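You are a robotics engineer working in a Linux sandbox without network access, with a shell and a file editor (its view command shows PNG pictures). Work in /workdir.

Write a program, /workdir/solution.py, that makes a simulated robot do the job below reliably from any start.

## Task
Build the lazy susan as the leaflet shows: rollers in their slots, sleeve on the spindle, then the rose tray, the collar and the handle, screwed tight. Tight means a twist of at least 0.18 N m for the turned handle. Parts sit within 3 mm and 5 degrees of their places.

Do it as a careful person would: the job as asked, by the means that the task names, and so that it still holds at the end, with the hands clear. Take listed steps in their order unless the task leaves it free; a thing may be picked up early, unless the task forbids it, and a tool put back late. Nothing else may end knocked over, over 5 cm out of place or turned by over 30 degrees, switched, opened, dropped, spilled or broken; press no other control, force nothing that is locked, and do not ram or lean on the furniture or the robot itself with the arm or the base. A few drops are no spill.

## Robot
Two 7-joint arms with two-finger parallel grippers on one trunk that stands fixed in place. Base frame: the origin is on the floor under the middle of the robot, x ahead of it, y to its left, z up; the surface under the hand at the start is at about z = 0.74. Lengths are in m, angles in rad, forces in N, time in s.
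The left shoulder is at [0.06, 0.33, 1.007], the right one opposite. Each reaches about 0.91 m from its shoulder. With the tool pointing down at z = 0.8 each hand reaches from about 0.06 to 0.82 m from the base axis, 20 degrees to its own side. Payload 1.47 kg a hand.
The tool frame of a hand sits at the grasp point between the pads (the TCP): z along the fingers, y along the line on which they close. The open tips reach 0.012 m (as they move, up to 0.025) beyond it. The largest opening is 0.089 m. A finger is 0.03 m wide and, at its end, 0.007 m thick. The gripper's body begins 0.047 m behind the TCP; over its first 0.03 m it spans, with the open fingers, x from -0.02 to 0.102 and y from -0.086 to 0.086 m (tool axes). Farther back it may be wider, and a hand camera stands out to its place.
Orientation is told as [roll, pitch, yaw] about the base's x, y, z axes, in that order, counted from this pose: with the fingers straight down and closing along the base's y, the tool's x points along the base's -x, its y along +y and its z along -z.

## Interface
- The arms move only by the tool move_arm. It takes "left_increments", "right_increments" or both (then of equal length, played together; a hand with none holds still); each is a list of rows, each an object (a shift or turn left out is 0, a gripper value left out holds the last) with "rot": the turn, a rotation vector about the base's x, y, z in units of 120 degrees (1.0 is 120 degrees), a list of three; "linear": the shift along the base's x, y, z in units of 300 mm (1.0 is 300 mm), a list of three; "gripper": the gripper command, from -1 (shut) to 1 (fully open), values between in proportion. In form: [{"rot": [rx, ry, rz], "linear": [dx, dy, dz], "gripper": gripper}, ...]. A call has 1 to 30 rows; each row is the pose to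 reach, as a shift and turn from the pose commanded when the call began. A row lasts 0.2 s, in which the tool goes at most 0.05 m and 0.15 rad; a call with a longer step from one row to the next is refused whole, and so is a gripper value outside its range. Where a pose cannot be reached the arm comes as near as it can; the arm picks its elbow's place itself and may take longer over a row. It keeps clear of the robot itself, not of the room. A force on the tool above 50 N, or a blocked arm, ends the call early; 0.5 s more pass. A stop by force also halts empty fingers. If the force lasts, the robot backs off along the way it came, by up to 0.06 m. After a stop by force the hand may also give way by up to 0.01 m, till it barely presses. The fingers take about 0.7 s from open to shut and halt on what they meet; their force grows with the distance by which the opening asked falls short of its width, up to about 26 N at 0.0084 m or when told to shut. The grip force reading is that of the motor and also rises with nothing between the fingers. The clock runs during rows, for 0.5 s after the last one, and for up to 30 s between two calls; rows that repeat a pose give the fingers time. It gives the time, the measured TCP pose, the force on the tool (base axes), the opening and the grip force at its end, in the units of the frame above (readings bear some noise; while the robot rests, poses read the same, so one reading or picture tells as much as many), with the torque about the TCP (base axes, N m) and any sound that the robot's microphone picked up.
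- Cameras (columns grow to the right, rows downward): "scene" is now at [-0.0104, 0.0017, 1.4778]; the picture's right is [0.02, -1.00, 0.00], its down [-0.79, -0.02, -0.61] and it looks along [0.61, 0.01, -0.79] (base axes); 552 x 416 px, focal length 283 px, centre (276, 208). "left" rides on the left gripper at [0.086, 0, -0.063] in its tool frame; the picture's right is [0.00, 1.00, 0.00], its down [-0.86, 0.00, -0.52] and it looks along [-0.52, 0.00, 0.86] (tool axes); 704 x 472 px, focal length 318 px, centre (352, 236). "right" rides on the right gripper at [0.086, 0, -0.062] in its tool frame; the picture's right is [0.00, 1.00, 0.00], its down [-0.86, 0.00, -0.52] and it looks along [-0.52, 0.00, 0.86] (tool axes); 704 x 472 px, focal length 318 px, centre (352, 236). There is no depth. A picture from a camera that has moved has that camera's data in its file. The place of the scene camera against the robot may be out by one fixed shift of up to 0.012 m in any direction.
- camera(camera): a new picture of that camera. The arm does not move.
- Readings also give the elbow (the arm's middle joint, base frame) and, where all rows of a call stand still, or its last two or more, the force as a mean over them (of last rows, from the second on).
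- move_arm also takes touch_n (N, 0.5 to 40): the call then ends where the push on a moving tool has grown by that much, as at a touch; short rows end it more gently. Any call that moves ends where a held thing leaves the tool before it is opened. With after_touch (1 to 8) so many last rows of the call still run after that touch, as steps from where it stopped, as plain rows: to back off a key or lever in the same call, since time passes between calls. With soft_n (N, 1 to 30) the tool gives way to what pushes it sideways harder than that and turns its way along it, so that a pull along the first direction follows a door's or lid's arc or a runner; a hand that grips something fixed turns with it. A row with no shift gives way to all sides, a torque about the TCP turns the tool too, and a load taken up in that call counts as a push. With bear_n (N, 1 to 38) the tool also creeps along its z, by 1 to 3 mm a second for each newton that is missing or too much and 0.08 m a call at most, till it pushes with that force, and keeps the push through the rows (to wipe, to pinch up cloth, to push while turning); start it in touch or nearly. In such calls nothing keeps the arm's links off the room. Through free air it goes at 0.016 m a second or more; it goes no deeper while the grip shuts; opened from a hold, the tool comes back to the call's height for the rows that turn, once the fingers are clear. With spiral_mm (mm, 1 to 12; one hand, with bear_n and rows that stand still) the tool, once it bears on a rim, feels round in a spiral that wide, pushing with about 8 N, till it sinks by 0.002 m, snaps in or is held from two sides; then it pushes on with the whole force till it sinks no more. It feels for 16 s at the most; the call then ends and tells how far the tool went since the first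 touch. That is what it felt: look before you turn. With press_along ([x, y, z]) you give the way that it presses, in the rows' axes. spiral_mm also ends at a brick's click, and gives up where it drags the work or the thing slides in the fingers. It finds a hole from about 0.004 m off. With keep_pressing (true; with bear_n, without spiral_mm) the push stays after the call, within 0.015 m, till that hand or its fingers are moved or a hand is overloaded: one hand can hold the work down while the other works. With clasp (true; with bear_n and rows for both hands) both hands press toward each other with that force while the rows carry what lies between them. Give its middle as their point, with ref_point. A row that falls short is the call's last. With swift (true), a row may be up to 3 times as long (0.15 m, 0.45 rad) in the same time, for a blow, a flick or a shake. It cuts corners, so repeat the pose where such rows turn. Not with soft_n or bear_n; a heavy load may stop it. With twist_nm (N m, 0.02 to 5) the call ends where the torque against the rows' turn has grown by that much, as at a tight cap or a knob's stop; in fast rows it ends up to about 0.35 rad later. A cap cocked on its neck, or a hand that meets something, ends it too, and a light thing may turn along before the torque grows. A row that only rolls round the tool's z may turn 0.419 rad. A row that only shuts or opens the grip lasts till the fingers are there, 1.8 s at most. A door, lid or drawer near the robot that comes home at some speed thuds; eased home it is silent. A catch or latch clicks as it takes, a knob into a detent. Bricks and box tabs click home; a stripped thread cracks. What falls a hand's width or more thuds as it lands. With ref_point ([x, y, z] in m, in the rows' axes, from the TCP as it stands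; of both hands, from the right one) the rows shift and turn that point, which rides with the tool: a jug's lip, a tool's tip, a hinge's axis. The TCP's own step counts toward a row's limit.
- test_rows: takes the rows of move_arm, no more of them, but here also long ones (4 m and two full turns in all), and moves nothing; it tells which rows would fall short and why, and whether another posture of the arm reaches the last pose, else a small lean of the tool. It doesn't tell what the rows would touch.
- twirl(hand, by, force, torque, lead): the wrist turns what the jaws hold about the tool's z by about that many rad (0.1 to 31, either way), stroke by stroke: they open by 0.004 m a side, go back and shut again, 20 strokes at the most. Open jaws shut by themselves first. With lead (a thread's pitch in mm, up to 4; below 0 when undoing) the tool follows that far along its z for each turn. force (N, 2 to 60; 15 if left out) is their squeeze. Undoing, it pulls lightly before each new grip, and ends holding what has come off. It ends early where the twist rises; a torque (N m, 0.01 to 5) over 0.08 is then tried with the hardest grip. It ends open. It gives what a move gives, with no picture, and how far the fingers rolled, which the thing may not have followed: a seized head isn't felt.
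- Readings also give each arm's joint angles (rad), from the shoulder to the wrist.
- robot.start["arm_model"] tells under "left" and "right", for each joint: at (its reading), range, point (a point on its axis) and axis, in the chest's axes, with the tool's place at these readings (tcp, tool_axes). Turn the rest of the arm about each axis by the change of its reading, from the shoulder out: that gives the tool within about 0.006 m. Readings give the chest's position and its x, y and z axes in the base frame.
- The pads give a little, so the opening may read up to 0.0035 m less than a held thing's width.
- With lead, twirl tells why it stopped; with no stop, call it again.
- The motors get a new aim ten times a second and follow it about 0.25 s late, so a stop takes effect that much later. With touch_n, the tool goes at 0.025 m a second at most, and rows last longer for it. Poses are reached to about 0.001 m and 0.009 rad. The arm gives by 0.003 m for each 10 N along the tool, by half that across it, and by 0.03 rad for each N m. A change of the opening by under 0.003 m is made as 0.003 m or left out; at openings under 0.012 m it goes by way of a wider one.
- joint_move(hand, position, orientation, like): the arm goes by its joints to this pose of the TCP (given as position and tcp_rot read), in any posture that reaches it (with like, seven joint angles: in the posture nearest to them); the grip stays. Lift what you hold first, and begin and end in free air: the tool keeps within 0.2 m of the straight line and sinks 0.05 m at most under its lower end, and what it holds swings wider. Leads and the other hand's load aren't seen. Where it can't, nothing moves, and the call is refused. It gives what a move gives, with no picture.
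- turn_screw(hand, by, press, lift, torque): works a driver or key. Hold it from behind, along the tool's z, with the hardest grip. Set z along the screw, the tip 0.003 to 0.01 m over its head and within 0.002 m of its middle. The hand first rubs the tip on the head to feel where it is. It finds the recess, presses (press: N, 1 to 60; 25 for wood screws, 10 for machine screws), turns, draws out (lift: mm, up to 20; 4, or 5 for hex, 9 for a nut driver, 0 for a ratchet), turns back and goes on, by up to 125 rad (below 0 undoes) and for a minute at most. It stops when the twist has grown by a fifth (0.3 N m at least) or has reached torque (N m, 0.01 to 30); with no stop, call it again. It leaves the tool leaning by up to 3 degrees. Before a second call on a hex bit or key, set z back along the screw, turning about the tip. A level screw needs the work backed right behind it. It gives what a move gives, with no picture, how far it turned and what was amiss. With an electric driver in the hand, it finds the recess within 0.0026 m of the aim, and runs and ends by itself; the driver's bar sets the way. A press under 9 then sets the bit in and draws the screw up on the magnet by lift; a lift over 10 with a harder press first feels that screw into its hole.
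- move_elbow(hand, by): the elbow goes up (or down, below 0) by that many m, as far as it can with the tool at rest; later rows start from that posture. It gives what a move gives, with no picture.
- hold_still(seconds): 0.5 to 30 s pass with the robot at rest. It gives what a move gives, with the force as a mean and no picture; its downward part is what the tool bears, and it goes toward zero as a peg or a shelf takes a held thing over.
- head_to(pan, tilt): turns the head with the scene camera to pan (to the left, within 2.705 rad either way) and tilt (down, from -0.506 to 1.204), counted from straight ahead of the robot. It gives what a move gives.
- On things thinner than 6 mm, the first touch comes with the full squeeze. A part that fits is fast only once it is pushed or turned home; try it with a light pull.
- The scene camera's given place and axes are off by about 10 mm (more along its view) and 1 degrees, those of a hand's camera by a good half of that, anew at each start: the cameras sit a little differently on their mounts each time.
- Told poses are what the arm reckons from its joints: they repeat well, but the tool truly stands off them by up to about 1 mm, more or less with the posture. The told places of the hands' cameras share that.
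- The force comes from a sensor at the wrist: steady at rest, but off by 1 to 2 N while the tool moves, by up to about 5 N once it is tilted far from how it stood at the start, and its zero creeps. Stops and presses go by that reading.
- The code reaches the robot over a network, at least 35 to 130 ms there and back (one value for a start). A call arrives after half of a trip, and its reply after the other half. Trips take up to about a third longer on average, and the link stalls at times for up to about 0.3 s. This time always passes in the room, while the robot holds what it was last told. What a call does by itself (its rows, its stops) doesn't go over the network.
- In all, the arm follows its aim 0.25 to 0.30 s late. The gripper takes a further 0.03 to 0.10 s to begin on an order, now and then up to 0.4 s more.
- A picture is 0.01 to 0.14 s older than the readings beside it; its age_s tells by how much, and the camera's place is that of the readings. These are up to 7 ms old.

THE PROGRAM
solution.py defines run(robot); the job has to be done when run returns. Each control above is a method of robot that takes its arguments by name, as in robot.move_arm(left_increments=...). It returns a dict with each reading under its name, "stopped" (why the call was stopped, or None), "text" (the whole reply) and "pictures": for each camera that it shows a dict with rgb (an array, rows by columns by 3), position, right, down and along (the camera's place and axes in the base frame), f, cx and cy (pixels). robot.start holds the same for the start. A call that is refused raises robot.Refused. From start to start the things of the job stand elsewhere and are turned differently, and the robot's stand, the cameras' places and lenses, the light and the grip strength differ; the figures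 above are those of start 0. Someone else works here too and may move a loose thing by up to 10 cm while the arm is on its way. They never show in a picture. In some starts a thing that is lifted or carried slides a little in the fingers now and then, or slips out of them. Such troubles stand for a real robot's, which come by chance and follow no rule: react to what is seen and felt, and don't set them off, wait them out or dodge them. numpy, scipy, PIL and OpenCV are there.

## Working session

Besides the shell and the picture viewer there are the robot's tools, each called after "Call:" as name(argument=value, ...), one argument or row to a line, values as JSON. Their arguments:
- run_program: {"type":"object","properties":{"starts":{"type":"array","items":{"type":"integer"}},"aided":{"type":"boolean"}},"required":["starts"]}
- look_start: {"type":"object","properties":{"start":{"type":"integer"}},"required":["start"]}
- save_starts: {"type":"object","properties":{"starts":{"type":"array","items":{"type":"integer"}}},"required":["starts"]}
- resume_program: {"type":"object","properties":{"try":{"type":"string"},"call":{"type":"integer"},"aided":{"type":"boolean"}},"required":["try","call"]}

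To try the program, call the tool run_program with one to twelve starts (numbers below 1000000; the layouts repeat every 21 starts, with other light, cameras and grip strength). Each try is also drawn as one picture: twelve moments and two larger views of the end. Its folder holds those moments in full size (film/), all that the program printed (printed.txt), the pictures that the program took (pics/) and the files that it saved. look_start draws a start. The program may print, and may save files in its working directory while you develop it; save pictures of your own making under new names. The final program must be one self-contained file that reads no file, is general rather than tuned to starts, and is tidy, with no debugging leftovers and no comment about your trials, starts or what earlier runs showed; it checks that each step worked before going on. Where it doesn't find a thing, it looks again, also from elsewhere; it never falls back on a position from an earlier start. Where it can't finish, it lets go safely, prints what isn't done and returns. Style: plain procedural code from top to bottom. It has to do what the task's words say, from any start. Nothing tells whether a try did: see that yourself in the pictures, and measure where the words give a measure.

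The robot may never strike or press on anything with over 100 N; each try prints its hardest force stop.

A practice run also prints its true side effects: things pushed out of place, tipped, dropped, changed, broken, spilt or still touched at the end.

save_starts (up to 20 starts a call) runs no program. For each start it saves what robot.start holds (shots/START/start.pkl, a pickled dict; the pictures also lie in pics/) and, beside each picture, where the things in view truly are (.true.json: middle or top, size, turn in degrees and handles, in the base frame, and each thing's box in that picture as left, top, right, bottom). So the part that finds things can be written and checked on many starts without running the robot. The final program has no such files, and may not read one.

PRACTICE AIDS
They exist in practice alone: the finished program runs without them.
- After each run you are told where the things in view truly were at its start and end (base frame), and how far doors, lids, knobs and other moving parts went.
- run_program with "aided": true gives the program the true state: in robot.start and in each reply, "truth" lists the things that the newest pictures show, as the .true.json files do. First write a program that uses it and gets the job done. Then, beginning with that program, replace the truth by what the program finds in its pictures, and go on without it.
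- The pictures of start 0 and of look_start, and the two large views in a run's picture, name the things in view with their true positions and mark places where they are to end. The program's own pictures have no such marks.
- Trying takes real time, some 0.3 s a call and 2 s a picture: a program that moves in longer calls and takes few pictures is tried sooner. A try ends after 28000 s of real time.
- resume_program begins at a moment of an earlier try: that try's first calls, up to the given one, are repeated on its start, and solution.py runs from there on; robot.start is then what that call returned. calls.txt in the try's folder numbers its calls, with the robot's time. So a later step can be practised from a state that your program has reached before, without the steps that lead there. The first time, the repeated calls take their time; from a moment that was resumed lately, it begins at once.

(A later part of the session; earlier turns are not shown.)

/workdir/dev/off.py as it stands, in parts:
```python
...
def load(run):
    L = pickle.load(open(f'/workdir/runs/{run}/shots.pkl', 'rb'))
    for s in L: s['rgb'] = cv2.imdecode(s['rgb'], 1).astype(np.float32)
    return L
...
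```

```bash
cd /workdir; for s in 23 24; do echo "=== $s"; ./lg runs/018_start$s 260 | grep -v "convey\|mount"; done
```

```text
=== 23
board board [632. 230. 746.] 0.0 q0.00  TRUE 
find_plate rack rack [587.    9.4 767. ] 1.6 q0.84  TRUE [601, 209, 754] y-88 t0
find_plate base base [583.9 215.1 768.5] 80.9 q0.98  TRUE [584, 215, 794] y-9 t0
  found tray pic 10 ['tray [585.5 503.8 764.9] az139 tilt0.0 q0.48 o1.68 v2.0']  TRUE [586, 504, 765] y179 t0
  found roller pic 12 ['roller [522.    7.7 764. ] az92 tilt90.0 q0.00 o2.00', 'roller [587.    9.4 764. ] az92 tilt90.0 q0.00 o2.00', 'roller [651.9  11.2 764. ] az92 tilt90.0 q0.00 o2.00']  TRUE [522, 7, 765] y-178 t90;[587, 9, 765] y-178 t90;[652, 11, 765] 
  found sleeve pic 12 ['sleeve [700.3  58.1 771.7] az-155 tilt0.0 q0.94 o1.81 v2.0']  TRUE [700, 58, 772] y115 t0
  found collar pic 12 ['collar [524.4  62.9 750. ] az87 tilt0.0 q0.75 o1.65 v2.0']  TRUE [524, 63, 750] y1 t0
  found handle pic 12 ['handle [464.9  59.5 763.3] az-94 tilt84.0 q0.91 o1.74 v2.0']  TRUE [465, 59, 764] y86 t84
PLAN call 50 roller [651.9  11.2 764. ] az92 tilt90.0 q0.00 o2.00 -> ('left', 'roller [ 0.   0.  29.1] az90 tilt90.0', 'cost0.00', 'tilt0')
  picked
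  hold pic 14 roller [ 0.   0.  29.1] az90 tilt90.0 -> roller [ 0.   0.  29.1] az90 tilt90.0 world roller [525.7 193.  805.6] az-159 tilt90.2  TRUE [522, 7, 765] y-178 t90;[587, 9, 765] y-178 t90;[526, 193, 807] y110 t91
  work_in roller [526.1 193.  770.8] az-159 tilt90.0 drop 0.005 tcp [528.7 186.  799. ] tilt15
  in
  found roller pic 16 ['roller [525.8 193.1 765.7] az-159 tilt90.0 q0.00 o2.00', 'roller [522.    7.7 764. ] az92 tilt90.0 q0.00 o2.00', 'roller [587.    9.4 764. ] az92 tilt90.0 q0.00 o2.00']  TRUE [522, 7, 765] y-178 t90;[587, 9, 765] y-178 t90;[526, 192, 76
PLAN call 78 roller [587.    9.4 764. ] az92 tilt90.0 q0.00 o2.00 -> ('left', 'roller [ 0.   0.  29.1] az90 tilt90.0', 'cost0.00', 'tilt0')
  picked
  hold pic 18 roller [ 0.   0.  29.1] az90 tilt90.0 -> roller [ 0.   0.  29.1] az90 tilt90.0 world roller [632.  175.9 808.5] az-39 tilt89.9  TRUE [522, 7, 765] y-178 t90;[632, 175, 810] y52 t90;[526, 192, 767] y111 t90
  work_in roller [632.1 176.4 773.5] az-39 tilt90.0 drop 0.008 tcp [627.4 170.5 801.6] tilt15
  in
  found roller pic 20 ['roller [525.9 192.9 765.6] az-159 tilt90.0 q0.00 o2.00', 'roller [632.  176.  765.6] az-39 tilt90.0 q0.00 o2.00', 'roller [522.    7.7 764. ] az92 tilt90.0 q0.00 o2.00']  TRUE [522, 7, 765] y-178 t90;[633, 175, 767] y50 t90;[526, 192, 7
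PLAN call 105 roller [522.    7.7 764. ] az92 tilt90.0 q0.00 o2.00 -> ('left', 'roller [ 0.   0.  29.1] az90 tilt90.0', 'cost0.00', 'tilt0')
  picked
  hold pic 22 roller [ 0.   0.  29.1] az90 tilt90.0 -> roller [ 0.   0.  29.1] az90 tilt90.0 world roller [593.7 276.3 808.4] az-99 tilt89.9  TRUE [594, 276, 810] y171 t90;[633, 175, 767] y50 t90;[526, 192, 767] y111 t90
  work_in roller [593.4 276.2 773.7] az81 tilt90.0 drop 0.008 tcp [603.3 274.6 801.1] tilt20
  in
  found roller pic 24 ['roller [593.6 276.4 765.5] az81 tilt90.0 q0.00 o2.00', 'roller [525.8 193.1 765.5] az-159 tilt90.0 q0.00 o2.00', 'roller [631.8 176.1 765.5] az-39 tilt90.0 q0.00 o2.00']  TRUE [594, 277, 767] y172 t90;[633, 175, 767] y50 t90;[526, 192, 
  found sleeve pic 26 ['sleeve [700.4  58.9 771.7] az-173 tilt0.0 q0.76 o1.74 v2.0']  TRUE [700, 58, 772] y115 t0
  found collar pic 26 ['collar [524.5  64.3 750. ] az-105 tilt0.0 q0.62 o1.75 v1.3']  TRUE [524, 63, 750] y1 t0
  found handle pic 26 []  TRUE [311, 221, 758] y83 t83
PLAN call 138 sleeve [700.4  58.9 771.7] az-173 tilt0.0 q0.76 o1.74 v2.0 -> ('left', 'sleeve [ 0.  0. 26.] az0 tilt180.0', 'cost0.00', 'tilt0')
  picked
  hold pic 28 sleeve [ 0.  0. 26.] az0 tilt180.0 -> sleeve [-2.1 -0.  27.2] az-26 tilt180.0 q0.89 o0.00 world sleeve [585.8 216.8 884.3] az-81 tilt0.1 q0.89 o0.00  TRUE [585, 216, 886] y103 t0
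  work_in sleeve [584.1 215.7 794.5] az0 tilt0.0 drop None tcp [582.2 214.7 821.7] tilt0
  in
  found roller pic 30 ['roller [593.5 276.8 765.8] az81 tilt90.0 q0.00 o2.00', 'roller [525.8 193.3 765.8] az-159 tilt90.0 q0.00 o2.00', 'roller [631.9 176.5 765.8] az-39 tilt90.0 q0.00 o2.00']  TRUE [593, 277, 767] y172 t90;[632, 175, 767] y50 t90;[526, 192, 
  found sleeve pic 30 ['sleeve [583.4 215.5 794.5] az25 tilt0.0 q0.84 o1.67 v2.0']  TRUE [584, 215, 796] y102 t0
PLAN call 165 tray [585.5 503.8 764.9] az139 tilt0.0 q0.48 o1.68 v2.0 -> ('left', 'tray [ 0.   0.  18.6] az0 tilt180.0', 'cost0.00', 'tilt0')
  picked
  hold pic 32 tray [ 0.   0.  18.6] az0 tilt180.0 -> tray [ 0.  -0.  19.9] az21 tilt180.0 q0.84 o0.00 world tray [583.4 214.8 877.4] az142 tilt0.2 q0.84 o0.00  TRUE [583, 215, 878] y130 t1
  work_in tray [583.7 215.5 799.8] az0 tilt0.0 drop None tcp [583.7 215.5 819.7] tilt0
  in
  found tray pic 34 ['tray [584.3 215.2 799.4] az56 tilt0.0 q0.93 o1.72 v2.0']  TRUE [584, 215, 801] y130 t0
  found tray pic 34 ['tray [584.3 215.2 799.4] az-4 tilt0.0 q0.93 o1.73 v2.0']  TRUE [584, 215, 801] y130 t0
  found collar pic 36 ['collar [524.6  63.5 750. ] az164 tilt0.0 q0.86 o1.86 v2.0']  TRUE [524, 63, 750] y1 t0
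  found handle pic 36 ['handle [311.6 221.2 757.3] az179 tilt82.2 q0.90 o1.57 v2.0']  TRUE [311, 221, 758] y83 t83
PLAN call 199 collar [524.6  63.5 750. ] az164 tilt0.0 q0.86 o1.86 v2.0 -> ('left', 'collar [ 0.   0.  20.9] az0 tilt180.0', 'cost0.00', 'tilt0')
  picked
  hold pic 38 collar [ 0.   0.  20.9] az0 tilt180.0 -> collar [-0.2 -0.  21.2] az31 tilt180.0 q0.80 o0.00 world collar [584.2 215.3 864. ] az-149 tilt0.1 q0.80 o0.00  TRUE [584, 215, 864] y32 t0
  work_in collar [583.8 215.2 824.3] az0 tilt0.0 drop None tcp [583.9 215.  845.5] tilt0
  in
  found tray pic 40 ['tray [584.1 215.4 799.4] az7 tilt0.0 q0.85 o1.65 v2.0']  TRUE [584, 215, 801] y130 t0
  found collar pic 40 ['collar [584.4 214.9 824.5] az-155 tilt0.0 q0.67 o1.28 v2.0']  TRUE [584, 215, 826] y32 t0
  found handle pic 42 ['handle [311.3 221.2 757.5] az178 tilt82.0 q0.91 o1.60 v2.0']  TRUE [311, 221, 758] y83 t83
PLAN call 234 handle [311.3 221.2 757.5] az178 tilt82.0 q0.91 o1.60 v2.0 -> ('left', 'handle [-13.    0.   16.9] az0 tilt90.0', 'cost1.19', 'tilt21')
  picked
  hold pic 44 handle [-13.    0.   16.9] az0 tilt90.0 -> handle [-12.7   0.   17.1] az0 tilt90.0 q0.97 o0.00 world handle [381.2  10.1 788. ] az180 tilt84.1 q0.97 o0.00  TRUE [382, 10, 789] y89 t85
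  found handle pic 46 ['handle [382.8   9.7 757.3] az-180 tilt83.6 q0.95 o1.85 v2.0']  TRUE [383, 9, 758] y88 t83
PLAN call 262 handle [382.8   9.7 757.3] az-180 tilt83.6 q0.95 o1.85 v2.0 -> ('right', 'handle [-9.2  0.  26.1] az0 tilt135.0', 'cost0.72', 'tilt39')
  picked
  hold pic 48 handle [-9.2  0.  26.1] az0 tilt135.0 -> handle [-7.6  2.  22.8] az-9 tilt131.1 q0.93 o0.00 world handle [383.4 111.2 804.1] az-134 tilt7.6 q0.93 o0.00  TRUE [382, 110, 803] y54 t0
  hold pic 49 handle [-7.6  2.  22.8] az-9 tilt131.1 q0.93 o0.00 -> handle [-7.6  1.9 22.8] az-9 tilt131.1 q1.04 o0.00 world handle [381.7 109.8 801.1] az152 tilt0.0 q1.04 o0.00  TRUE [379, 108, 800] y48 t8
  found handle pic 51 ['handle [376.5 105.9 771. ] az134 tilt0.0 q0.92 o1.79 v2.0']  TRUE [376, 106, 771] y48 t0
PLAN call 296 handle [376.5 105.9 771. ] az134 tilt0.0 q0.92 o1.79 v2.0 -> ('left', 'handle [ 0.   0.  23.9] az0 tilt180.0', 'cost0.00', 'tilt0')
  LAST LOOK FAILED
  PICK FAILED
  found handle pic 54 ['handle [325.5  94.  771. ] az-25 tilt0.0 q0.95 o1.67 v2.0']  TRUE [325, 94, 771] y53 t0
PLAN call 311 handle [325.5  94.  771. ] az-25 tilt0.0 q0.95 o1.67 v2.0 -> ('left', 'handle [ 0.   0.  23.9] az0 tilt180.0', 'cost0.00', 'tilt0')
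  picked
  hold pic 56 handle [ 0.   0.  23.9] az0 tilt180.0 -> handle [-0.2  0.1 23. ] az141 tilt180.0 q0.99 o0.00 world handle [583.4 215.  890.9] az-39 tilt0.1 q0.99 o0.00  TRUE [583, 214, 891] y172 t0
  work_in handle [583.7 215.3 859.3] az0 tilt0.0 drop None tcp [583.7 215.4 882.3] tilt0
  in
  TIGHT [-0.07, 0.07, 0.32]
  found tray pic 58 ['tray [584.1 214.7 799.2] az66 tilt0.0 q0.85 o1.62 v2.0']  TRUE [584, 214, 801] y130 t0
  found handle pic 58 ['handle [583.8 214.5 860.5] az-158 tilt0.0 q0.89 o1.53 v2.0']  TRUE [583, 214, 861] y165 t0
PRESS []
END real 1262s sim 722s calls 358 ['roller [593.8 275.9 765.8] az81 tilt90.0 q0.00 o2.00', 'roller [526.2 192.5 765.8] az-159 tilt90.0 q0.00 o2.00', 'roller [632.3 175.7 765.8] az-39 tilt90.0 q0.00 o2.00', 'sleeve [583.8 214.7 794.5] az25 tilt0.0 q0.84 o1.67 v
=== 24
board board [650. 214. 746.] 0.0 q0.00  TRUE 
find_plate rack rack [630.9   6.2 767.3] -0.0 q0.67  TRUE [650, 205, 754] y-90 t0
find_plate base base [655.9 216.3 769.3] 79.3 q0.87  TRUE [655, 214, 794] y-11 t0
  found tray pic 10 ['tray [611.5 476.5 764.9] az126 tilt0.0 q0.56 o1.47 v2.0']  TRUE [611, 475, 765] y-3 t0
  found roller pic 12 ['roller [565.9   6.2 764.3] az90 tilt90.0 q0.00 o2.00', 'roller [630.9   6.2 764.3] az90 tilt90.0 q0.00 o2.00', 'roller [695.9   6.2 764.3] az90 tilt90.0 q0.00 o2.00']  TRUE [565, 5, 765] y-180 t90;[630, 5, 765] y-180 t90;[695, 5, 765] y
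  found sleeve pic 12 ['sleeve [706.9  51.7 771.7] az88 tilt0.0 q0.68 o1.67 v2.0']  TRUE [706, 50, 772] y15 t0
  found collar pic 12 ['collar [581.3 -61.2 750. ] az-24 tilt0.0 q0.71 o1.91 v2.0']  TRUE [581, -63, 750] y-72 t0
  found handle pic 12 ['handle [646.2 -99.  762.7] az-43 tilt83.2 q0.90 o1.62 v2.0']  TRUE [645, -100, 764] y137 t84
PLAN call 49 roller [695.9   6.2 764.3] az90 tilt90.0 q0.00 o2.00 -> ('left', 'roller [ 0.   0.  31.1] az90 tilt90.0', 'cost0.20', 'tilt5')
  picked
  hold pic 14 roller [ 0.   0.  31.1] az90 tilt90.0 -> roller [ 0.   0.  31.1] az90 tilt90.0 world roller [597.4 195.4 806.3] az-161 tilt90.2  TRUE [565, 5, 765] y-180 t90;[630, 5, 765] y-180 t90;[597, 194, 807] y109 t90
  work_in roller [597.1 194.4 771.9] az-161 tilt90.0 drop 0.005 tcp [599.7 186.8 801.9] tilt15
  in
  found roller pic 16 ['roller [597.  195.2 766.1] az-161 tilt90.0 q0.00 o2.00', 'roller [630.9   6.2 764.3] az90 tilt90.0 q0.00 o2.00']  TRUE [565, 5, 765] y-180 t90;[630, 5, 765] y-180 t90;[597, 194, 767] y109 t90
PLAN call 76 roller [630.9   6.2 764.3] az90 tilt90.0 q0.00 o2.00 -> ('left', 'roller [ 0.   0.  29.1] az90 tilt90.0', 'cost0.00', 'tilt0')
  picked
  hold pic 18 roller [ 0.   0.  29.1] az90 tilt90.0 -> roller [ 0.   0.  29.1] az90 tilt90.0 world roller [667.1 276.7 809.1] az-101 tilt90.3  TRUE [565, 5, 765] y-180 t90;[667, 276, 810] y169 t90;[597, 194, 767] y109 t90
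  work_in roller [666.5 276.4 774.4] az79 tilt90.0 drop 0.008 tcp [673.9 275.  802.5] tilt15
  in
  found roller pic 20 ['roller [667.1 276.8 766. ] az79 tilt90.0 q0.00 o2.00', 'roller [597.1 195.4 766. ] az-161 tilt90.0 q0.00 o2.00', 'roller [565.9   6.2 764.3] az90 tilt90.0 q0.00 o2.00']  TRUE [565, 5, 765] y-180 t90;[667, 275, 767] y169 t90;[597, 194, 7
PLAN call 103 roller [565.9   6.2 764.3] az90 tilt90.0 q0.00 o2.00 -> ('left', 'roller [ 0.   0.  29.1] az90 tilt90.0', 'cost0.00', 'tilt0')
  picked
  hold pic 22 roller [ 0.   0.  29.1] az90 tilt90.0 -> roller [ 0.   0.  29.1] az90 tilt90.0 world roller [702.6 176.1 809.6] az-41 tilt90.3  TRUE [702, 175, 810] y50 t90;[667, 275, 767] y169 t90;[597, 194, 767] y109 t90
  work_in roller [702.8 175.5 775.1] az-41 tilt90.0 drop 0.008 tcp [696.3 168.  802.4] tilt20
  in
  found roller pic 24 ['roller [666.7 277.1 765.9] az79 tilt90.0 q0.00 o2.00', 'roller [596.8 195.5 765.9] az-161 tilt90.0 q0.00 o2.00', 'roller [702.4 175.8 765.9] az-41 tilt90.0 q0.00 o2.00']  TRUE [702, 174, 767] y49 t90;[667, 275, 767] y169 t90;[597, 194, 
  found sleeve pic 26 ['sleeve [706.1  51.7 771.7] az46 tilt0.0 q0.67 o1.72 v2.0']  TRUE [706, 50, 772] y15 t0
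  found collar pic 26 ['collar [581.  -63.3 744.9] az144 tilt0.5 q0.90 o1.57 v0.9']  TRUE [581, -63, 750] y-72 t0
  found handle pic 26 ['handle [ 641.4 -103.8  761.7] az-45 tilt82.0 q0.81 o1.46 v1.9']  TRUE [641, -104, 764] y-157 t83
PLAN call 136 sleeve [706.1  51.7 771.7] az46 tilt0.0 q0.67 o1.72 v2.0 -> ('left', 'sleeve [ 3.1  0.  25.6] az180 tilt165.0', 'cost0.16', 'tilt15')
  picked
  hold pic 28 sleeve [ 3.1  0.  25.6] az180 tilt165.0 -> sleeve [ 2.9  0.  25.8] az180 tilt165.0 q0.85 o0.00 world sleeve [655.3 216.9 885.6] az-67 tilt0.3 q0.85 o0.00  TRUE [655, 216, 885] y49 t0
  work_in sleeve [654.8 215.4 795.4] az0 tilt0.0 drop None tcp [652.7 212.3 821.1] tilt15
  in
  found roller pic 30 ['roller [667.5 278.4 766.1] az80 tilt90.0 q0.00 o2.00', 'roller [598.3 196.2 766.1] az-160 tilt90.0 q0.00 o2.00', 'roller [704.1 177.4 766.1] az-40 tilt90.0 q0.00 o2.00']  TRUE [704, 176, 767] y50 t90;[668, 277, 767] y170 t90;[599, 195, 
  found sleeve pic 30 ['sleeve [657.3 217.8 794.6] az132 tilt0.0 q0.87 o1.73 v2.0']  TRUE [657, 217, 796] y55 t0
PLAN call 165 tray [611.5 476.5 764.9] az126 tilt0.0 q0.56 o1.47 v2.0 -> ('left', 'tray [ 0.   0.  18.6] az0 tilt180.0', 'cost0.00', 'tilt0')
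  picked
  hold pic 32 tray [ 0.   0.  18.6] az0 tilt180.0 -> tray [-0.   0.  18.7] az144 tilt180.0 q0.73 o0.00 world tray [656.4 217.6 878.5] az-133 tilt0.2 q0.73 o0.00  TRUE [656, 216, 878] y-50 t0
  work_in tray [656.6 217.3 800.1] az0 tilt0.0 drop None tcp [656.7 217.3 818.8] tilt0
  in
  found tray pic 34 ['tray [657.4 217.  800.2] az-82 tilt0.5 q0.70 o1.51 v2.0']  TRUE [657, 216, 801] y-50 t0
  found tray pic 34 ['tray [657.4 217.  800.2] az-84 tilt0.5 q0.71 o1.53 v2.0']  TRUE [657, 216, 801] y-50 t0
PLAN call 193 collar [581.3 -61.2 750. ] az-24 tilt0.0 q0.71 o1.91 v2.0 -> ('left', 'collar [ 0.   0.  20.9] az0 tilt180.0', 'cost0.00', 'tilt0')
  picked
  hold pic 36 collar [ 0.   0.  20.9] az0 tilt180.0 -> collar [-1.7 -0.  22.7] az79 tilt180.0 q0.74 o0.00 world collar [655.2 218.1 862.6] az-5 tilt0.1 q0.74 o0.00  TRUE [657, 216, 864] y-23 t0
  work_in collar [656.9 217.5 824.6] az0 tilt0.0 drop None tcp [658.5 216.9 847.4] tilt0
  in
  found tray pic 38 ['tray [657.7 220.4 799.6] az-42 tilt0.4 q0.72 o1.52 v2.0']  TRUE [657, 219, 801] y-49 t0
  found collar pic 38 ['collar [656.7 220.4 824.6] az-172 tilt0.0 q0.79 o1.56 v2.0']  TRUE [656, 219, 826] y-24 t0
PLAN call 221 handle [646.2 -99.  762.7] az-43 tilt83.2 q0.90 o1.62 v2.0 -> ('right', 'handle [ 0.8  0.  26.1] az0 tilt135.0', 'cost1.02', 'tilt40')
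  LAST LOOK FAILED
  PICK FAILED
  found handle pic 41 ['handle [ 641.3 -103.7  763.9] az-46 tilt82.8 q0.95 o1.77 v2.0']  TRUE [641, -104, 764] y-157 t83
PLAN call 238 handle [ 641.3 -103.7  763.9] az-46 tilt82.8 q0.95 o1.77 v2.0 -> ('right', 'handle [ 0.8  0.  26.1] az0 tilt135.0', 'cost1.02', 'tilt40')
  picked
  PUT DOWN HERE call 249
  found handle pic 44 ['handle [ 628.6 -129.7  763.9] az-37 tilt83.0 q0.91 o1.71 v2.0']  TRUE [628, -130, 764] y-148 t83
PLAN call 260 handle [ 628.6 -129.7  763.9] az-37 tilt83.0 q0.91 o1.71 v2.0 -> ('right', 'handle [ 0.8  0.  20.1] az0 tilt135.0', 'cost0.77', 'tilt39')
  picked
  hold pic 46 handle [ 0.8  0.  20.1] az0 tilt135.0 -> handle [ 0.8 -0.  20.1] az0 tilt135.0 q1.11 o0.00 world handle [431.3   5.9 801.1] az-3 tilt0.2 q1.11 o0.00  TRUE [431, 6, 801] y168 t1
  found handle pic 48 ['handle [431.5   7.2 771. ] az-85 tilt0.0 q0.82 o1.76 v2.0']  TRUE [431, 7, 771] y168 t0
PLAN call 288 handle [431.5   7.2 771. ] az-85 tilt0.0 q0.82 o1.76 v2.0 -> ('left', 'handle [ 0.   0.  23.9] az0 tilt180.0', 'cost0.00', 'tilt0')
  picked
  hold pic 50 handle [ 0.   0.  23.9] az0 tilt180.0 -> handle [-0.2  0.  23.2] az36 tilt180.0 q1.06 o0.00 world handle [657.3 220.5 891.5] az-71 tilt0.1 q1.06 o0.00  TRUE [657, 219, 891] y-56 t0
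  work_in handle [657.  220.9 859.6] az0 tilt0.0 drop None tcp [657.  221.1 882.8] tilt0
  in
  TIGHT [0.26, -0.16, 0.3]
  found tray pic 52 ['tray [657.2 220.8 799.1] az80 tilt0.3 q0.71 o1.50 v2.0']  TRUE [657, 218, 801] y-50 t0
  found handle pic 52 ['handle [656.5 220.  860.3] az-14 tilt0.0 q0.82 o1.52 v2.0']  TRUE [656, 219, 861] y-68 t0
PRESS []
END real 1327s sim 747s calls 340 ['roller [668.1 281.8 766.1] az80 tilt90.0 q0.00 o2.00', 'roller [598.9 199.7 766.1] az-160 tilt90.0 q0.00 o2.00', 'roller [704.6 180.8 766.1] az-40 tilt90.0 q0.00 o2.00', 'sleeve [657.8 221.3 794.6] az132 tilt0.0 q0.87 o1.73 
```

View /workdir/runs/018_start26/film.png

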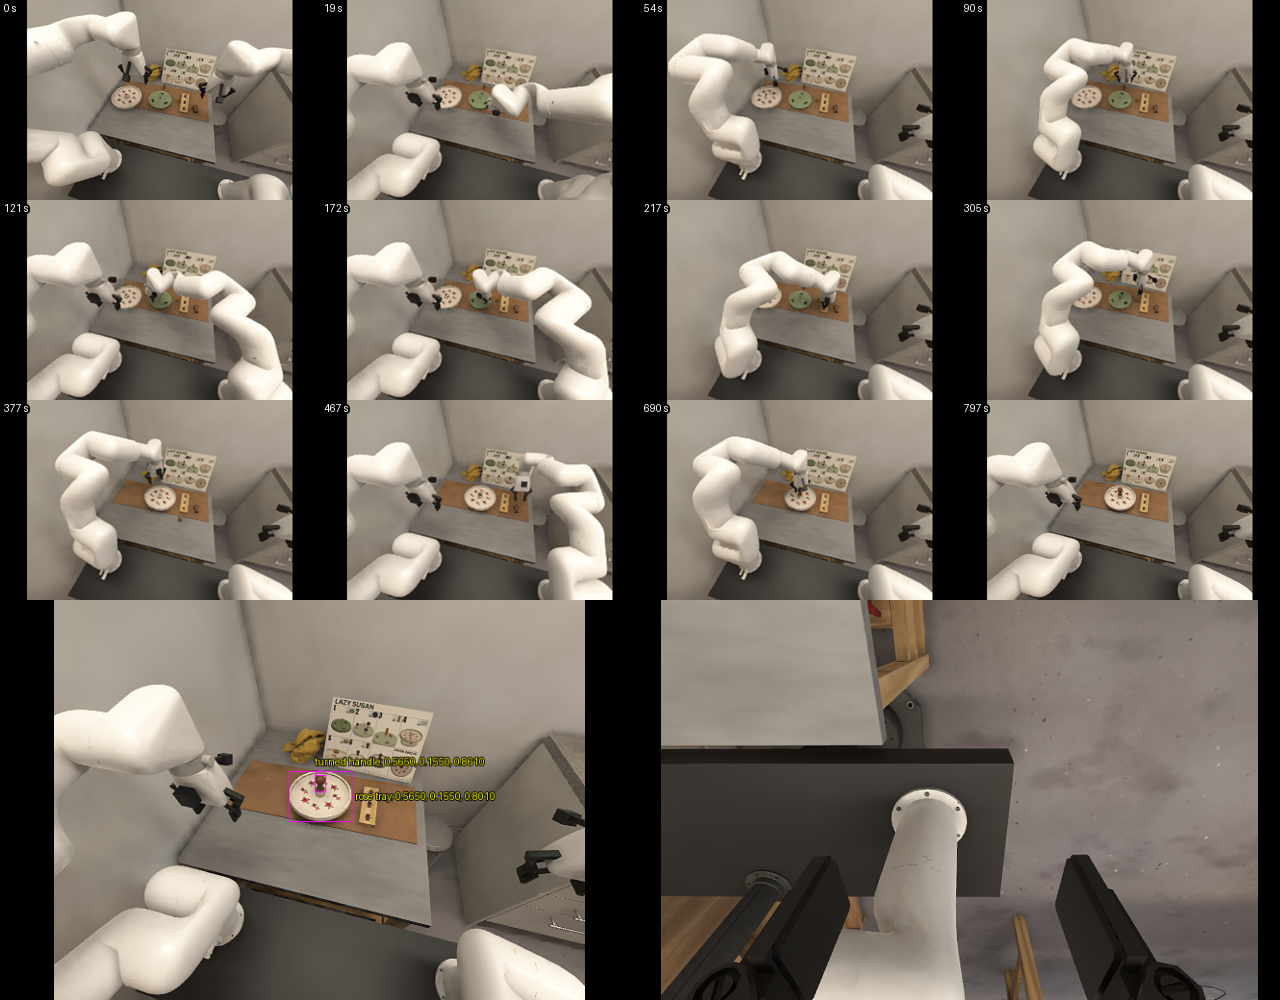

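```bash
cd /workdir; python3 - <<'E'
import pickle
for s in (23,24):
    S=pickle.load(open(f'runs/018_start{s}/shots.pkl','rb'))
    for i,x in enumerate(S[:30]):
        t=[q for q in (x['truth'] or []) if 'handle' in q['name']]
        print(s,i,x['camera'],x['call'],[(q['centre'],q['yaw'],q['tilt']) for q in t])
E
sed -n 1,140p runs/018_start23/log.txt | grep "^    \." | cut -c1-200 | sed -n 30,110p
```

```text
23 0 scene 6 [([0.465, 0.059, 0.764], 86.0, 84)]
23 1 right 11 [([0.465, 0.059, 0.764], 86.0, 84)]
23 2 right 14 [([0.465, 0.059, 0.764], 86.0, 84)]
23 3 right 17 [([0.465, 0.059, 0.764], 86.0, 84)]
23 4 left 24 [([0.465, 0.059, 0.764], 86.0, 84)]
23 5 left 27 [([0.465, 0.059, 0.764], 86.0, 84)]
23 6 left 30 [([0.465, 0.059, 0.764], 86.0, 84)]
23 7 left 34 [([0.465, 0.059, 0.764], 86.0, 84)]
23 8 left 37 [([0.465, 0.059, 0.764], 86.0, 84)]
23 9 left 40 [([0.465, 0.059, 0.764], 86.0, 84)]
23 10 left 43 [([0.465, 0.059, 0.764], 86.0, 84)]
23 11 left 46 [([0.465, 0.059, 0.764], 86.0, 84)]
23 12 left 50 [([0.465, 0.059, 0.764], 86.0, 84)]
23 13 left 57 [([0.465, 0.059, 0.764], 86.0, 84)]
23 14 left 65 [([0.311, 0.221, 0.758], 83.0, 83)]
23 15 left 75 [([0.311, 0.221, 0.758], 83.0, 83)]
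23 16 left 78 [([0.311, 0.221, 0.758], 83.0, 83)]
23 17 left 84 [([0.311, 0.221, 0.758], 83.0, 83)]
23 18 left 92 [([0.311, 0.221, 0.758], 83.0, 83)]
23 19 left 102 [([0.311, 0.221, 0.758], 83.0, 83)]
23 20 left 105 [([0.311, 0.221, 0.758], 83.0, 83)]
23 21 left 111 [([0.311, 0.221, 0.758], 83.0, 83)]
23 22 left 119 [([0.311, 0.221, 0.758], 83.0, 83)]
23 23 left 129 [([0.311, 0.221, 0.758], 83.0, 83)]
23 24 left 132 [([0.311, 0.221, 0.758], 83.0, 83)]
23 25 left 135 [([0.311, 0.221, 0.758], 83.0, 83)]
23 26 left 138 [([0.311, 0.221, 0.758], 83.0, 83)]
23 27 left 143 [([0.311, 0.221, 0.758], 83.0, 83)]
23 28 left 151 [([0.311, 0.221, 0.758], 83.0, 83)]
23 29 left 162 [([0.311, 0.221, 0.758], 83.0, 83)]
24 0 scene 6 [([0.645, -0.1, 0.764], 137.0, 84)]
24 1 right 11 [([0.645, -0.1, 0.764], 137.0, 84)]
24 2 right 14 [([0.645, -0.1, 0.764], 137.0, 84)]
24 3 right 17 [([0.645, -0.1, 0.764], 137.0, 84)]
24 4 left 24 [([0.645, -0.1, 0.764], 137.0, 84)]
24 5 left 27 [([0.645, -0.1, 0.764], 137.0, 84)]
24 6 left 30 [([0.645, -0.1, 0.764], 137.0, 84)]
24 7 left 34 [([0.645, -0.1, 0.764], 137.0, 84)]
24 8 left 37 [([0.645, -0.1, 0.764], 137.0, 84)]
24 9 left 40 [([0.645, -0.1, 0.764], 137.0, 84)]
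24 10 left 43 [([0.645, -0.1, 0.764], 137.0, 84)]
24 11 left 46 [([0.645, -0.1, 0.764], 137.0, 84)]
24 12 left 49 [([0.645, -0.1, 0.764], 137.0, 84)]
24 13 left 55 [([0.645, -0.1, 0.764], 137.0, 84)]
24 14 left 63 [([0.641, -0.104, 0.764], -157.0, 83)]
24 15 left 73 [([0.641, -0.104, 0.764], -157.0, 83)]
24 16 left 76 [([0.641, -0.104, 0.764], -157.0, 83)]
24 17 left 82 [([0.641, -0.104, 0.764], -157.0, 83)]
24 18 left 90 [([0.641, -0.104, 0.764], -157.0, 83)]
24 19 left 100 [([0.641, -0.104, 0.764], -157.0, 83)]
24 20 left 103 [([0.641, -0.104, 0.764], -157.0, 83)]
24 21 left 109 [([0.641, -0.104, 0.764], -157.0, 83)]
24 22 left 117 [([0.641, -0.104, 0.764], -157.0, 83)]
24 23 left 127 [([0.641, -0.104, 0.764], -157.0, 83)]
24 24 left 130 [([0.641, -0.104, 0.764], -157.0, 83)]
24 25 left 133 [([0.641, -0.104, 0.764], -157.0, 83)]
24 26 left 136 [([0.641, -0.104, 0.764], -157.0, 83)]
24 27 left 142 [([0.641, -0.104, 0.764], -157.0, 83)]
24 28 left 150 [([0.641, -0.104, 0.764], -157.0, 83)]
24 29 left 162 [([0.641, -0.104, 0.764], -157.0, 83)]
    . pic 9 left call 40
    . 41 joint l t51 [592.  417.2 896.4] F [0.0, 0.0, 0.2] T [-0.01, -0.02, 0.0] w 0.0888 J [-0.2  0.3  0.  -1.2] E0.36   
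    . pic 10 left call 43
    . 44 joint l t59 [542.3 -56.7 896.4] F [0.0, 0.3, 0.1] T [-0.04, -0.01, -0.01] w 0.0888 J [ 0.7  0.6  0.  -2.2] E0.20   
    . pic 11 left call 46
    . 47 joint l t64 [ 604.  -105.3  907.9] F [-0.2, 0.4, 0.0] T [-0.04, -0.03, -0.03] w 0.0888 J [ 0.8  0.8 -0.  -0. ] E0.16   
    . 48 move_ l t64 [ 604.2 -106.   894.5] F [-0.1, 0.2, 0.5] T [-0.05, 0.01, -0.02] w 0.0888 J [ 0.8  0.8 -0.   0. ] E0.16   
    . pic 12 left call 50
    . 51 move_ l t75 [ 603.8 -105.7  908.1] F [-0.2, 0.1, 0.0] T [-0.01, -0.03, -0.02] w 0.0888 J [ 0.8  0.8 -0.  -0. ] E0.16   
    . 52 joint l t77 [652.   11.6 896.4] F [-0.2, 0.1, 0.2] T [-0.01, -0.03, -0.01] w 0.0888 J [ 0.5  0.8 -0.   0.5] E0.21   
    . 53 move_ l t78 [651.8  11.5 893.1] F [-0.1, 0.1, 0.2] T [-0.02, -0.03, -0.01] w 0.0888 J [ 0.5  0.8 -0.   0.5] E0.21   
    . 54 move_ l t79 [651.9  11.5 893.3] F [-0.1, 0.1, 0.3] T [-0.02, -0.01, -0.01] w 0.0276 J [ 0.5  0.8 -0.   0.5] E0.21   
    . 55 move_ l t81 [652.1  11.3 843.2] F [-0.1, 0.1, -0.2] T [-0.02, 0.0, 0.0] w 0.0276 J [ 0.5  0.8 -0.   0.5] E0.21 {'touch_n': 6}  
    . pic 13 left call 57
    . 58 move_ l t84 [651.5  10.8 818.2] F [0.0, -0.1, 0.0] T [0.01, 0.0, 0.0] w 0.0276 J [ 0.5  0.9 -0.   0.5] E0.21 {'touch_n': 4}  
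    . 59 move_ l t86 [651.9  10.9 792.9] F [-0.3, 0.0, 0.0] T [-0.01, -0.05, 0.0] w 0.0276 J [ 0.5  0.9 -0.   0.5] E0.20 {'touch_n': 4}  
    . 60 move_ l t88 [652.1  10.9 793.1] F [-0.1, 0.2, 0.3] T [-0.05, -0.03, 0.0] w 0.0141 J [ 0.5  0.9 -0.   0.5] E0.20   
    . 61 move_ l t89 [651.7  11.3 818.1] F [-0.1, 0.1, -0.3] T [-0.01, -0.02, -0.01] w 0.0141 J [ 0.5  0.9 -0.   0.5] E0.21   
    . 62 move_ l t93 [528.4 186.2 893.5] F [0.0, 0.2, -0.2] T [-0.01, -0.01, -0.02] w 0.0141 J [ 0.3  0.3  0.1 -0.7] E0.29   
    . 63 move_ l t96 [528.4 185.9 833.8] F [-0.1, 0.2, 0.0] T [-0.05, -0.02, -0.01] w 0.0141 J [ 0.3  0.4  0.1 -0.7] E0.28 {'touch_n': 6}  
    . pic 14 left call 65
    . 66 move_ l t98 [528.3 185.5 815.4] F [0.1, 0.3, 0.0] T [-0.05, 0.01, 0.0] w 0.0141 J [ 0.3  0.4  0.1 -0.6] E0.28 {'touch_n': 4}  
    . 67 move_ l t100 [528.5 185.8 798.4] F [-0.3, 0.2, 0.1] T [-0.04, -0.04, -0.02] w 0.0141 J [ 0.3  0.4  0.1 -0.6] E0.28 {'touch_n': 4}  
    . 68 move_ l t101 [528.7 186.  799.5] F [0.0, 0.3, 0.1] T [-0.05, -0.01, -0.01] w 0.0279 J [ 0.3  0.4  0.1 -0.6] E0.28   
    . 69 move_ l t103 [528.  186.1 898.8] F [-0.2, 0.4, 0.2] T [-0.06, -0.03, -0.02] w 0.0279 J [ 0.3  0.3  0.1 -0.7] E0.29   
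    . 70 move_ l t104 [527.6 185.8 939.8] F [0.1, 0.2, 0.1] T [-0.04, 0.0, -0.01] w 0.0279 J [ 0.3  0.2  0.1 -0.7] E0.29   
    . 71 joint l t106 [599.6 155.8 931.1] F [-0.2, 0.2, 0.1] T [-0.04, -0.04, -0.01] w 0.0279 J [ 0.3  0.4  0.  -1. ] E0.28   
    . 72 move_ l t107 [599.7 155.5 898.3] F [-0.3, 0.0, 0.2] T [-0.01, -0.05, -0.01] w 0.0279 J [ 0.3  0.4  0.  -1. ] E0.28   
    . 73 move_ l t108 [600.3 156.4 898.1] F [-0.2, 0.1, 0.2] T [-0.01, -0.03, -0.01] w 0.0888 J [ 0.3  0.4  0.  -1. ] E0.28   
    . pic 15 left call 75
    . 76 joint l t113 [642.  230.5 897.1] F [-0.4, 0.2, 0.3] T [-0.04, -0.07, 0.0] w 0.0888 J [ 0.2  0.5 -0.   0.4] E0.30   
    . pic 16 left call 78
    . 79 joint l t119 [587.4  10.7 896.3] F [-0.3, -0.1, 0.1] T [0.01, -0.05, -0.01] w 0.0888 J [0.5 0.6 0.  0.6] E0.23   
    . 80 move_ l t120 [587.    9.  893.4] F [-0.3, 0.0, 0.0] T [0.0, -0.05, -0.01] w 0.0888 J [0.5 0.6 0.  0.6] E0.23   
    . 81 move_ l t121 [587.1   9.1 893.2] F [0.0, 0.3, 0.0] T [-0.05, 0.0, -0.01] w 0.0285 J [0.5 0.6 0.  0.6] E0.23   
    . 82 move_ l t124 [587.    9.1 843.3] F [-0.3, 0.3, 0.1] T [-0.05, -0.04, -0.01] w 0.0285 J [0.5 0.6 0.  0.6] E0.22 {'touch_n': 6}  
    . pic 17 left call 84
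    . 85 move_ l t127 [586.7   9.3 818. ] F [-0.2, 0.4, 0.2] T [-0.06, -0.03, 0.0] w 0.0285 J [0.5 0.7 0.  0.6] E0.22 {'touch_n': 4}  
    . 86 move_ l t129 [587.1   9.  792.6] F [-0.2, 0.2, 0.1] T [-0.03, -0.04, 0.0] w 0.0285 J [0.5 0.7 0.  0.6] E0.21 {'touch_n': 4}  
    . 87 move_ l t130 [587.    9.3 793.7] F [0.1, 0.2, 0.1] T [-0.02, 0.04, -0.01] w 0.0141 J [0.5 0.7 0.  0.6] E0.21   
    . 88 move_ l t131 [586.7   9.5 818.1] F [-0.2, 0.2, -0.6] T [-0.03, -0.04, 0.0] w 0.0141 J [0.5 0.7 0.  0.6] E0.22   
    . 89 move_ l t134 [626.4 169.4 894.6] F [0.0, 0.1, 0.1] T [-0.02, -0.01, -0.01] w 0.0141 J [ 0.6  0.4 -0.3  1.3] E0.25   
    . 90 move_ l t137 [627.2 170.1 836.6] F [-0.1, 0.2, 0.3] T [-0.05, -0.02, -0.02] w 0.0141 J [ 0.6  0.5 -0.3  1.3] E0.24 {'touch_n': 6}  
    . pic 18 left call 92
    . 93 move_ l t140 [627.  170.8 815.6] F [-0.5, 0.3, 0.0] T [-0.05, -0.08, -0.03] w 0.0141 J [ 0.6  0.5 -0.3  1.4] E0.23 {'touch_n': 4}  
    . 94 move_ l t142 [627.2 170.9 801.1] F [-0.2, 0.0, 0.0] T [-0.01, -0.04, -0.02] w 0.0141 J [ 0.6  0.6 -0.3  1.4] E0.23 {'touch_n': 4}  
    . 95 move_ l t143 [627.4 170.8 801.4] F [-0.3, 0.3, 0.1] T [-0.05, -0.06, -0.02] w 0.0279 J [ 0.6  0.6 -0.3  1.4] E0.23   
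    . 96 move_ l t145 [627.6 170.7 901.5] F [-0.3, 0.4, -0.1] T [-0.05, -0.06, -0.03] w 0.0279 J [ 0.6  0.4 -0.3  1.3] E0.25   
    . 97 move_ l t146 [627.3 170.5 939.4] F [-0.1, 0.3, -0.2] T [-0.03, -0.02, -0.01] w 0.0279 J [ 0.6  0.4 -0.3  1.3] E0.26   
    . 98 joint l t147 [568.  274.3 931.6] F [-0.4, 0.1, 0.2] T [-0.02, -0.06, 0.0] w 0.0279 J [ 0.1  0.2 -0.   1.9] E0.32   
    . 99 move_ l t148 [567.9 274.2 900.8] F [-0.2, 0.3, -0.1] T [-0.05, -0.03, -0.01] w 0.0279 J [ 0.1  0.2 -0.   1.9] E0.32   
    . 100 move_ l t149 [568.1 274.  900.2] F [-0.3, 0.3, -0.2] T [-0.05, -0.05, 0.0] w 0.0888 J [ 0.1  0.2 -0.   1.9] E0.32   
    . pic 19 left call 102
    . 103 joint l t153 [643.2 231.  900.2] F [-0.4, 0.1, 0.2] T [-0.03, -0.06, 0.0] w 0.0885 J [0.2 0.5 0.  0.4] E0.30   
    . pic 20 left call 105
    . 106 joint l t158 [522.8   9.4 896.1] F [-0.1, 0.2, 0.0] T [-0.03, -0.02, -0.01] w 0.0888 J [0.6 0.4 0.  0.6] E0.24   
    . 107 move_ l t160 [521.9   7.7 893. ] F [-0.3, 0.3, -0.2] T [-0.04, -0.05, 0.0] w 0.0888 J [0.6 0.4 0.  0.6] E0.24   
    . 108 move_ l t161 [522.    7.7 893.1] F [-0.3, 0.1, -0.1] T [-0.02, -0.05, 0.0] w 0.0276 J [0.6 0.4 0.  0.6] E0.24   
    . 109 move_ l t164 [521.8   7.3 842.9] F [-0.1, 0.2, 0.2] T [-0.03, -0.02, 0.0] w 0.0276 J [0.6 0.4 0.  0.6] E0.23 {'touch_n': 6}  
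    . pic 21 left call 111
    . 112 move_ l t167 [522.4   7.3 818.5] F [0.1, 0.0, -0.1] T [-0.01, 0.0, 0.0] w 0.0276 J [0.6 0.5 0.  0.6] E0.23 {'touch_n': 4}  
    . 113 move_ l t169 [521.9   8.2 793.1] F [-0.1, 0.3, 0.1] T [-0.04, -0.02, -0.01] w 0.0276 J [0.6 0.5 0.  0.6] E0.22 {'touch_n': 4}  
    . 114 move_ l t170 [521.9   8.3 793.2] F [-0.1, 0.5, 0.3] T [-0.05, -0.04, -0.01] w 0.0141 J [0.6 0.5 0.  0.6] E0.22   
    . 115 move_ l t171 [522.    7.6 818.5] F [-0.2, 0.0, -0.1] T [0.0, -0.04, -0.01] w 0.0141 J [0.6 0.5 0.  0.6] E0.23   
    . 116 move_ l t175 [603.8 274.5 893.2] F [0.2, -0.5, 0.4] T [0.05, -0.02, -0.03] w 0.0141 J [ 0.2  0.6 -0.1 -0.1] E0.30   
    . 117 move_ l t178 [603.5 274.8 835.4] F [0.1, 0.2, -0.2] T [-0.03, 0.0, 0.01] w 0.0141 J [ 0.2  0.7 -0.1 -0.1] E0.30 {'touch_n': 6}  
    . pic 22 left call 119
    . 120 move_ l t181 [603.2 274.5 815. ] F [0.2, 0.3, -0.1] T [-0.05, 0.02, 0.01] w 0.0141 J [ 0.2  0.7 -0.1 -0.1] E0.30 {'touch_n': 4}  
    . 121 move_ l t183 [603.4 274.9 801.3] F [0.2, 0.2, -0.1] T [-0.03, 0.03, 0.01] w 0.0141 J [ 0.2  0.7 -0.1 -0.1] E0.30 {'touch_n': 4}  
    . 122 move_ l t184 [603.4 274.9 801.3] F [0.0, 0.2, -0.1] T [-0.03, 0.01, 0.01] w 0.0279 J [ 0.2  0.7 -0.1 -0.1] E0.30   
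    . 123 move_ l t186 [603.  274.6 901. ] F [0.1, 0.4, 0.0] T [-0.05, 0.01, 0.02] w 0.0279 J [ 0.2  0.6 -0.1 -0.1] E0.30   
    . 124 move_ l t187 [602.9 274.9 946. ] F [0.0, 0.6, -0.2] T [-0.09, 0.01, 0.02] w 0.0279 J [ 0.2  0.6 -0.1 -0.1] E0.30   
    . 125 joint l t188 [614.  161.8 930.8] F [0.0, 0.3, -0.2] T [-0.05, 0.0, 0.0] w 0.0279 J [ 0.3  0.4  0.  -0.8] E0.28   
    . 126 move_ l t189 [613.6 162.3 899.7] F [-0.3, 0.2, -0.2] T [-0.03, -0.03, -0.01] w 0.0279 J [ 0.3  0.4  0.  -0.7] E0.28   
    . 127 move_ l t190 [613.8 162.2 900.2] F [-0.3, 0.3, 0.2] T [-0.05, -0.04, 0.0] w 0.0888 J [ 0.3  0.4  0.  -0.7] E0.28   
    . pic 23 left call 129
```

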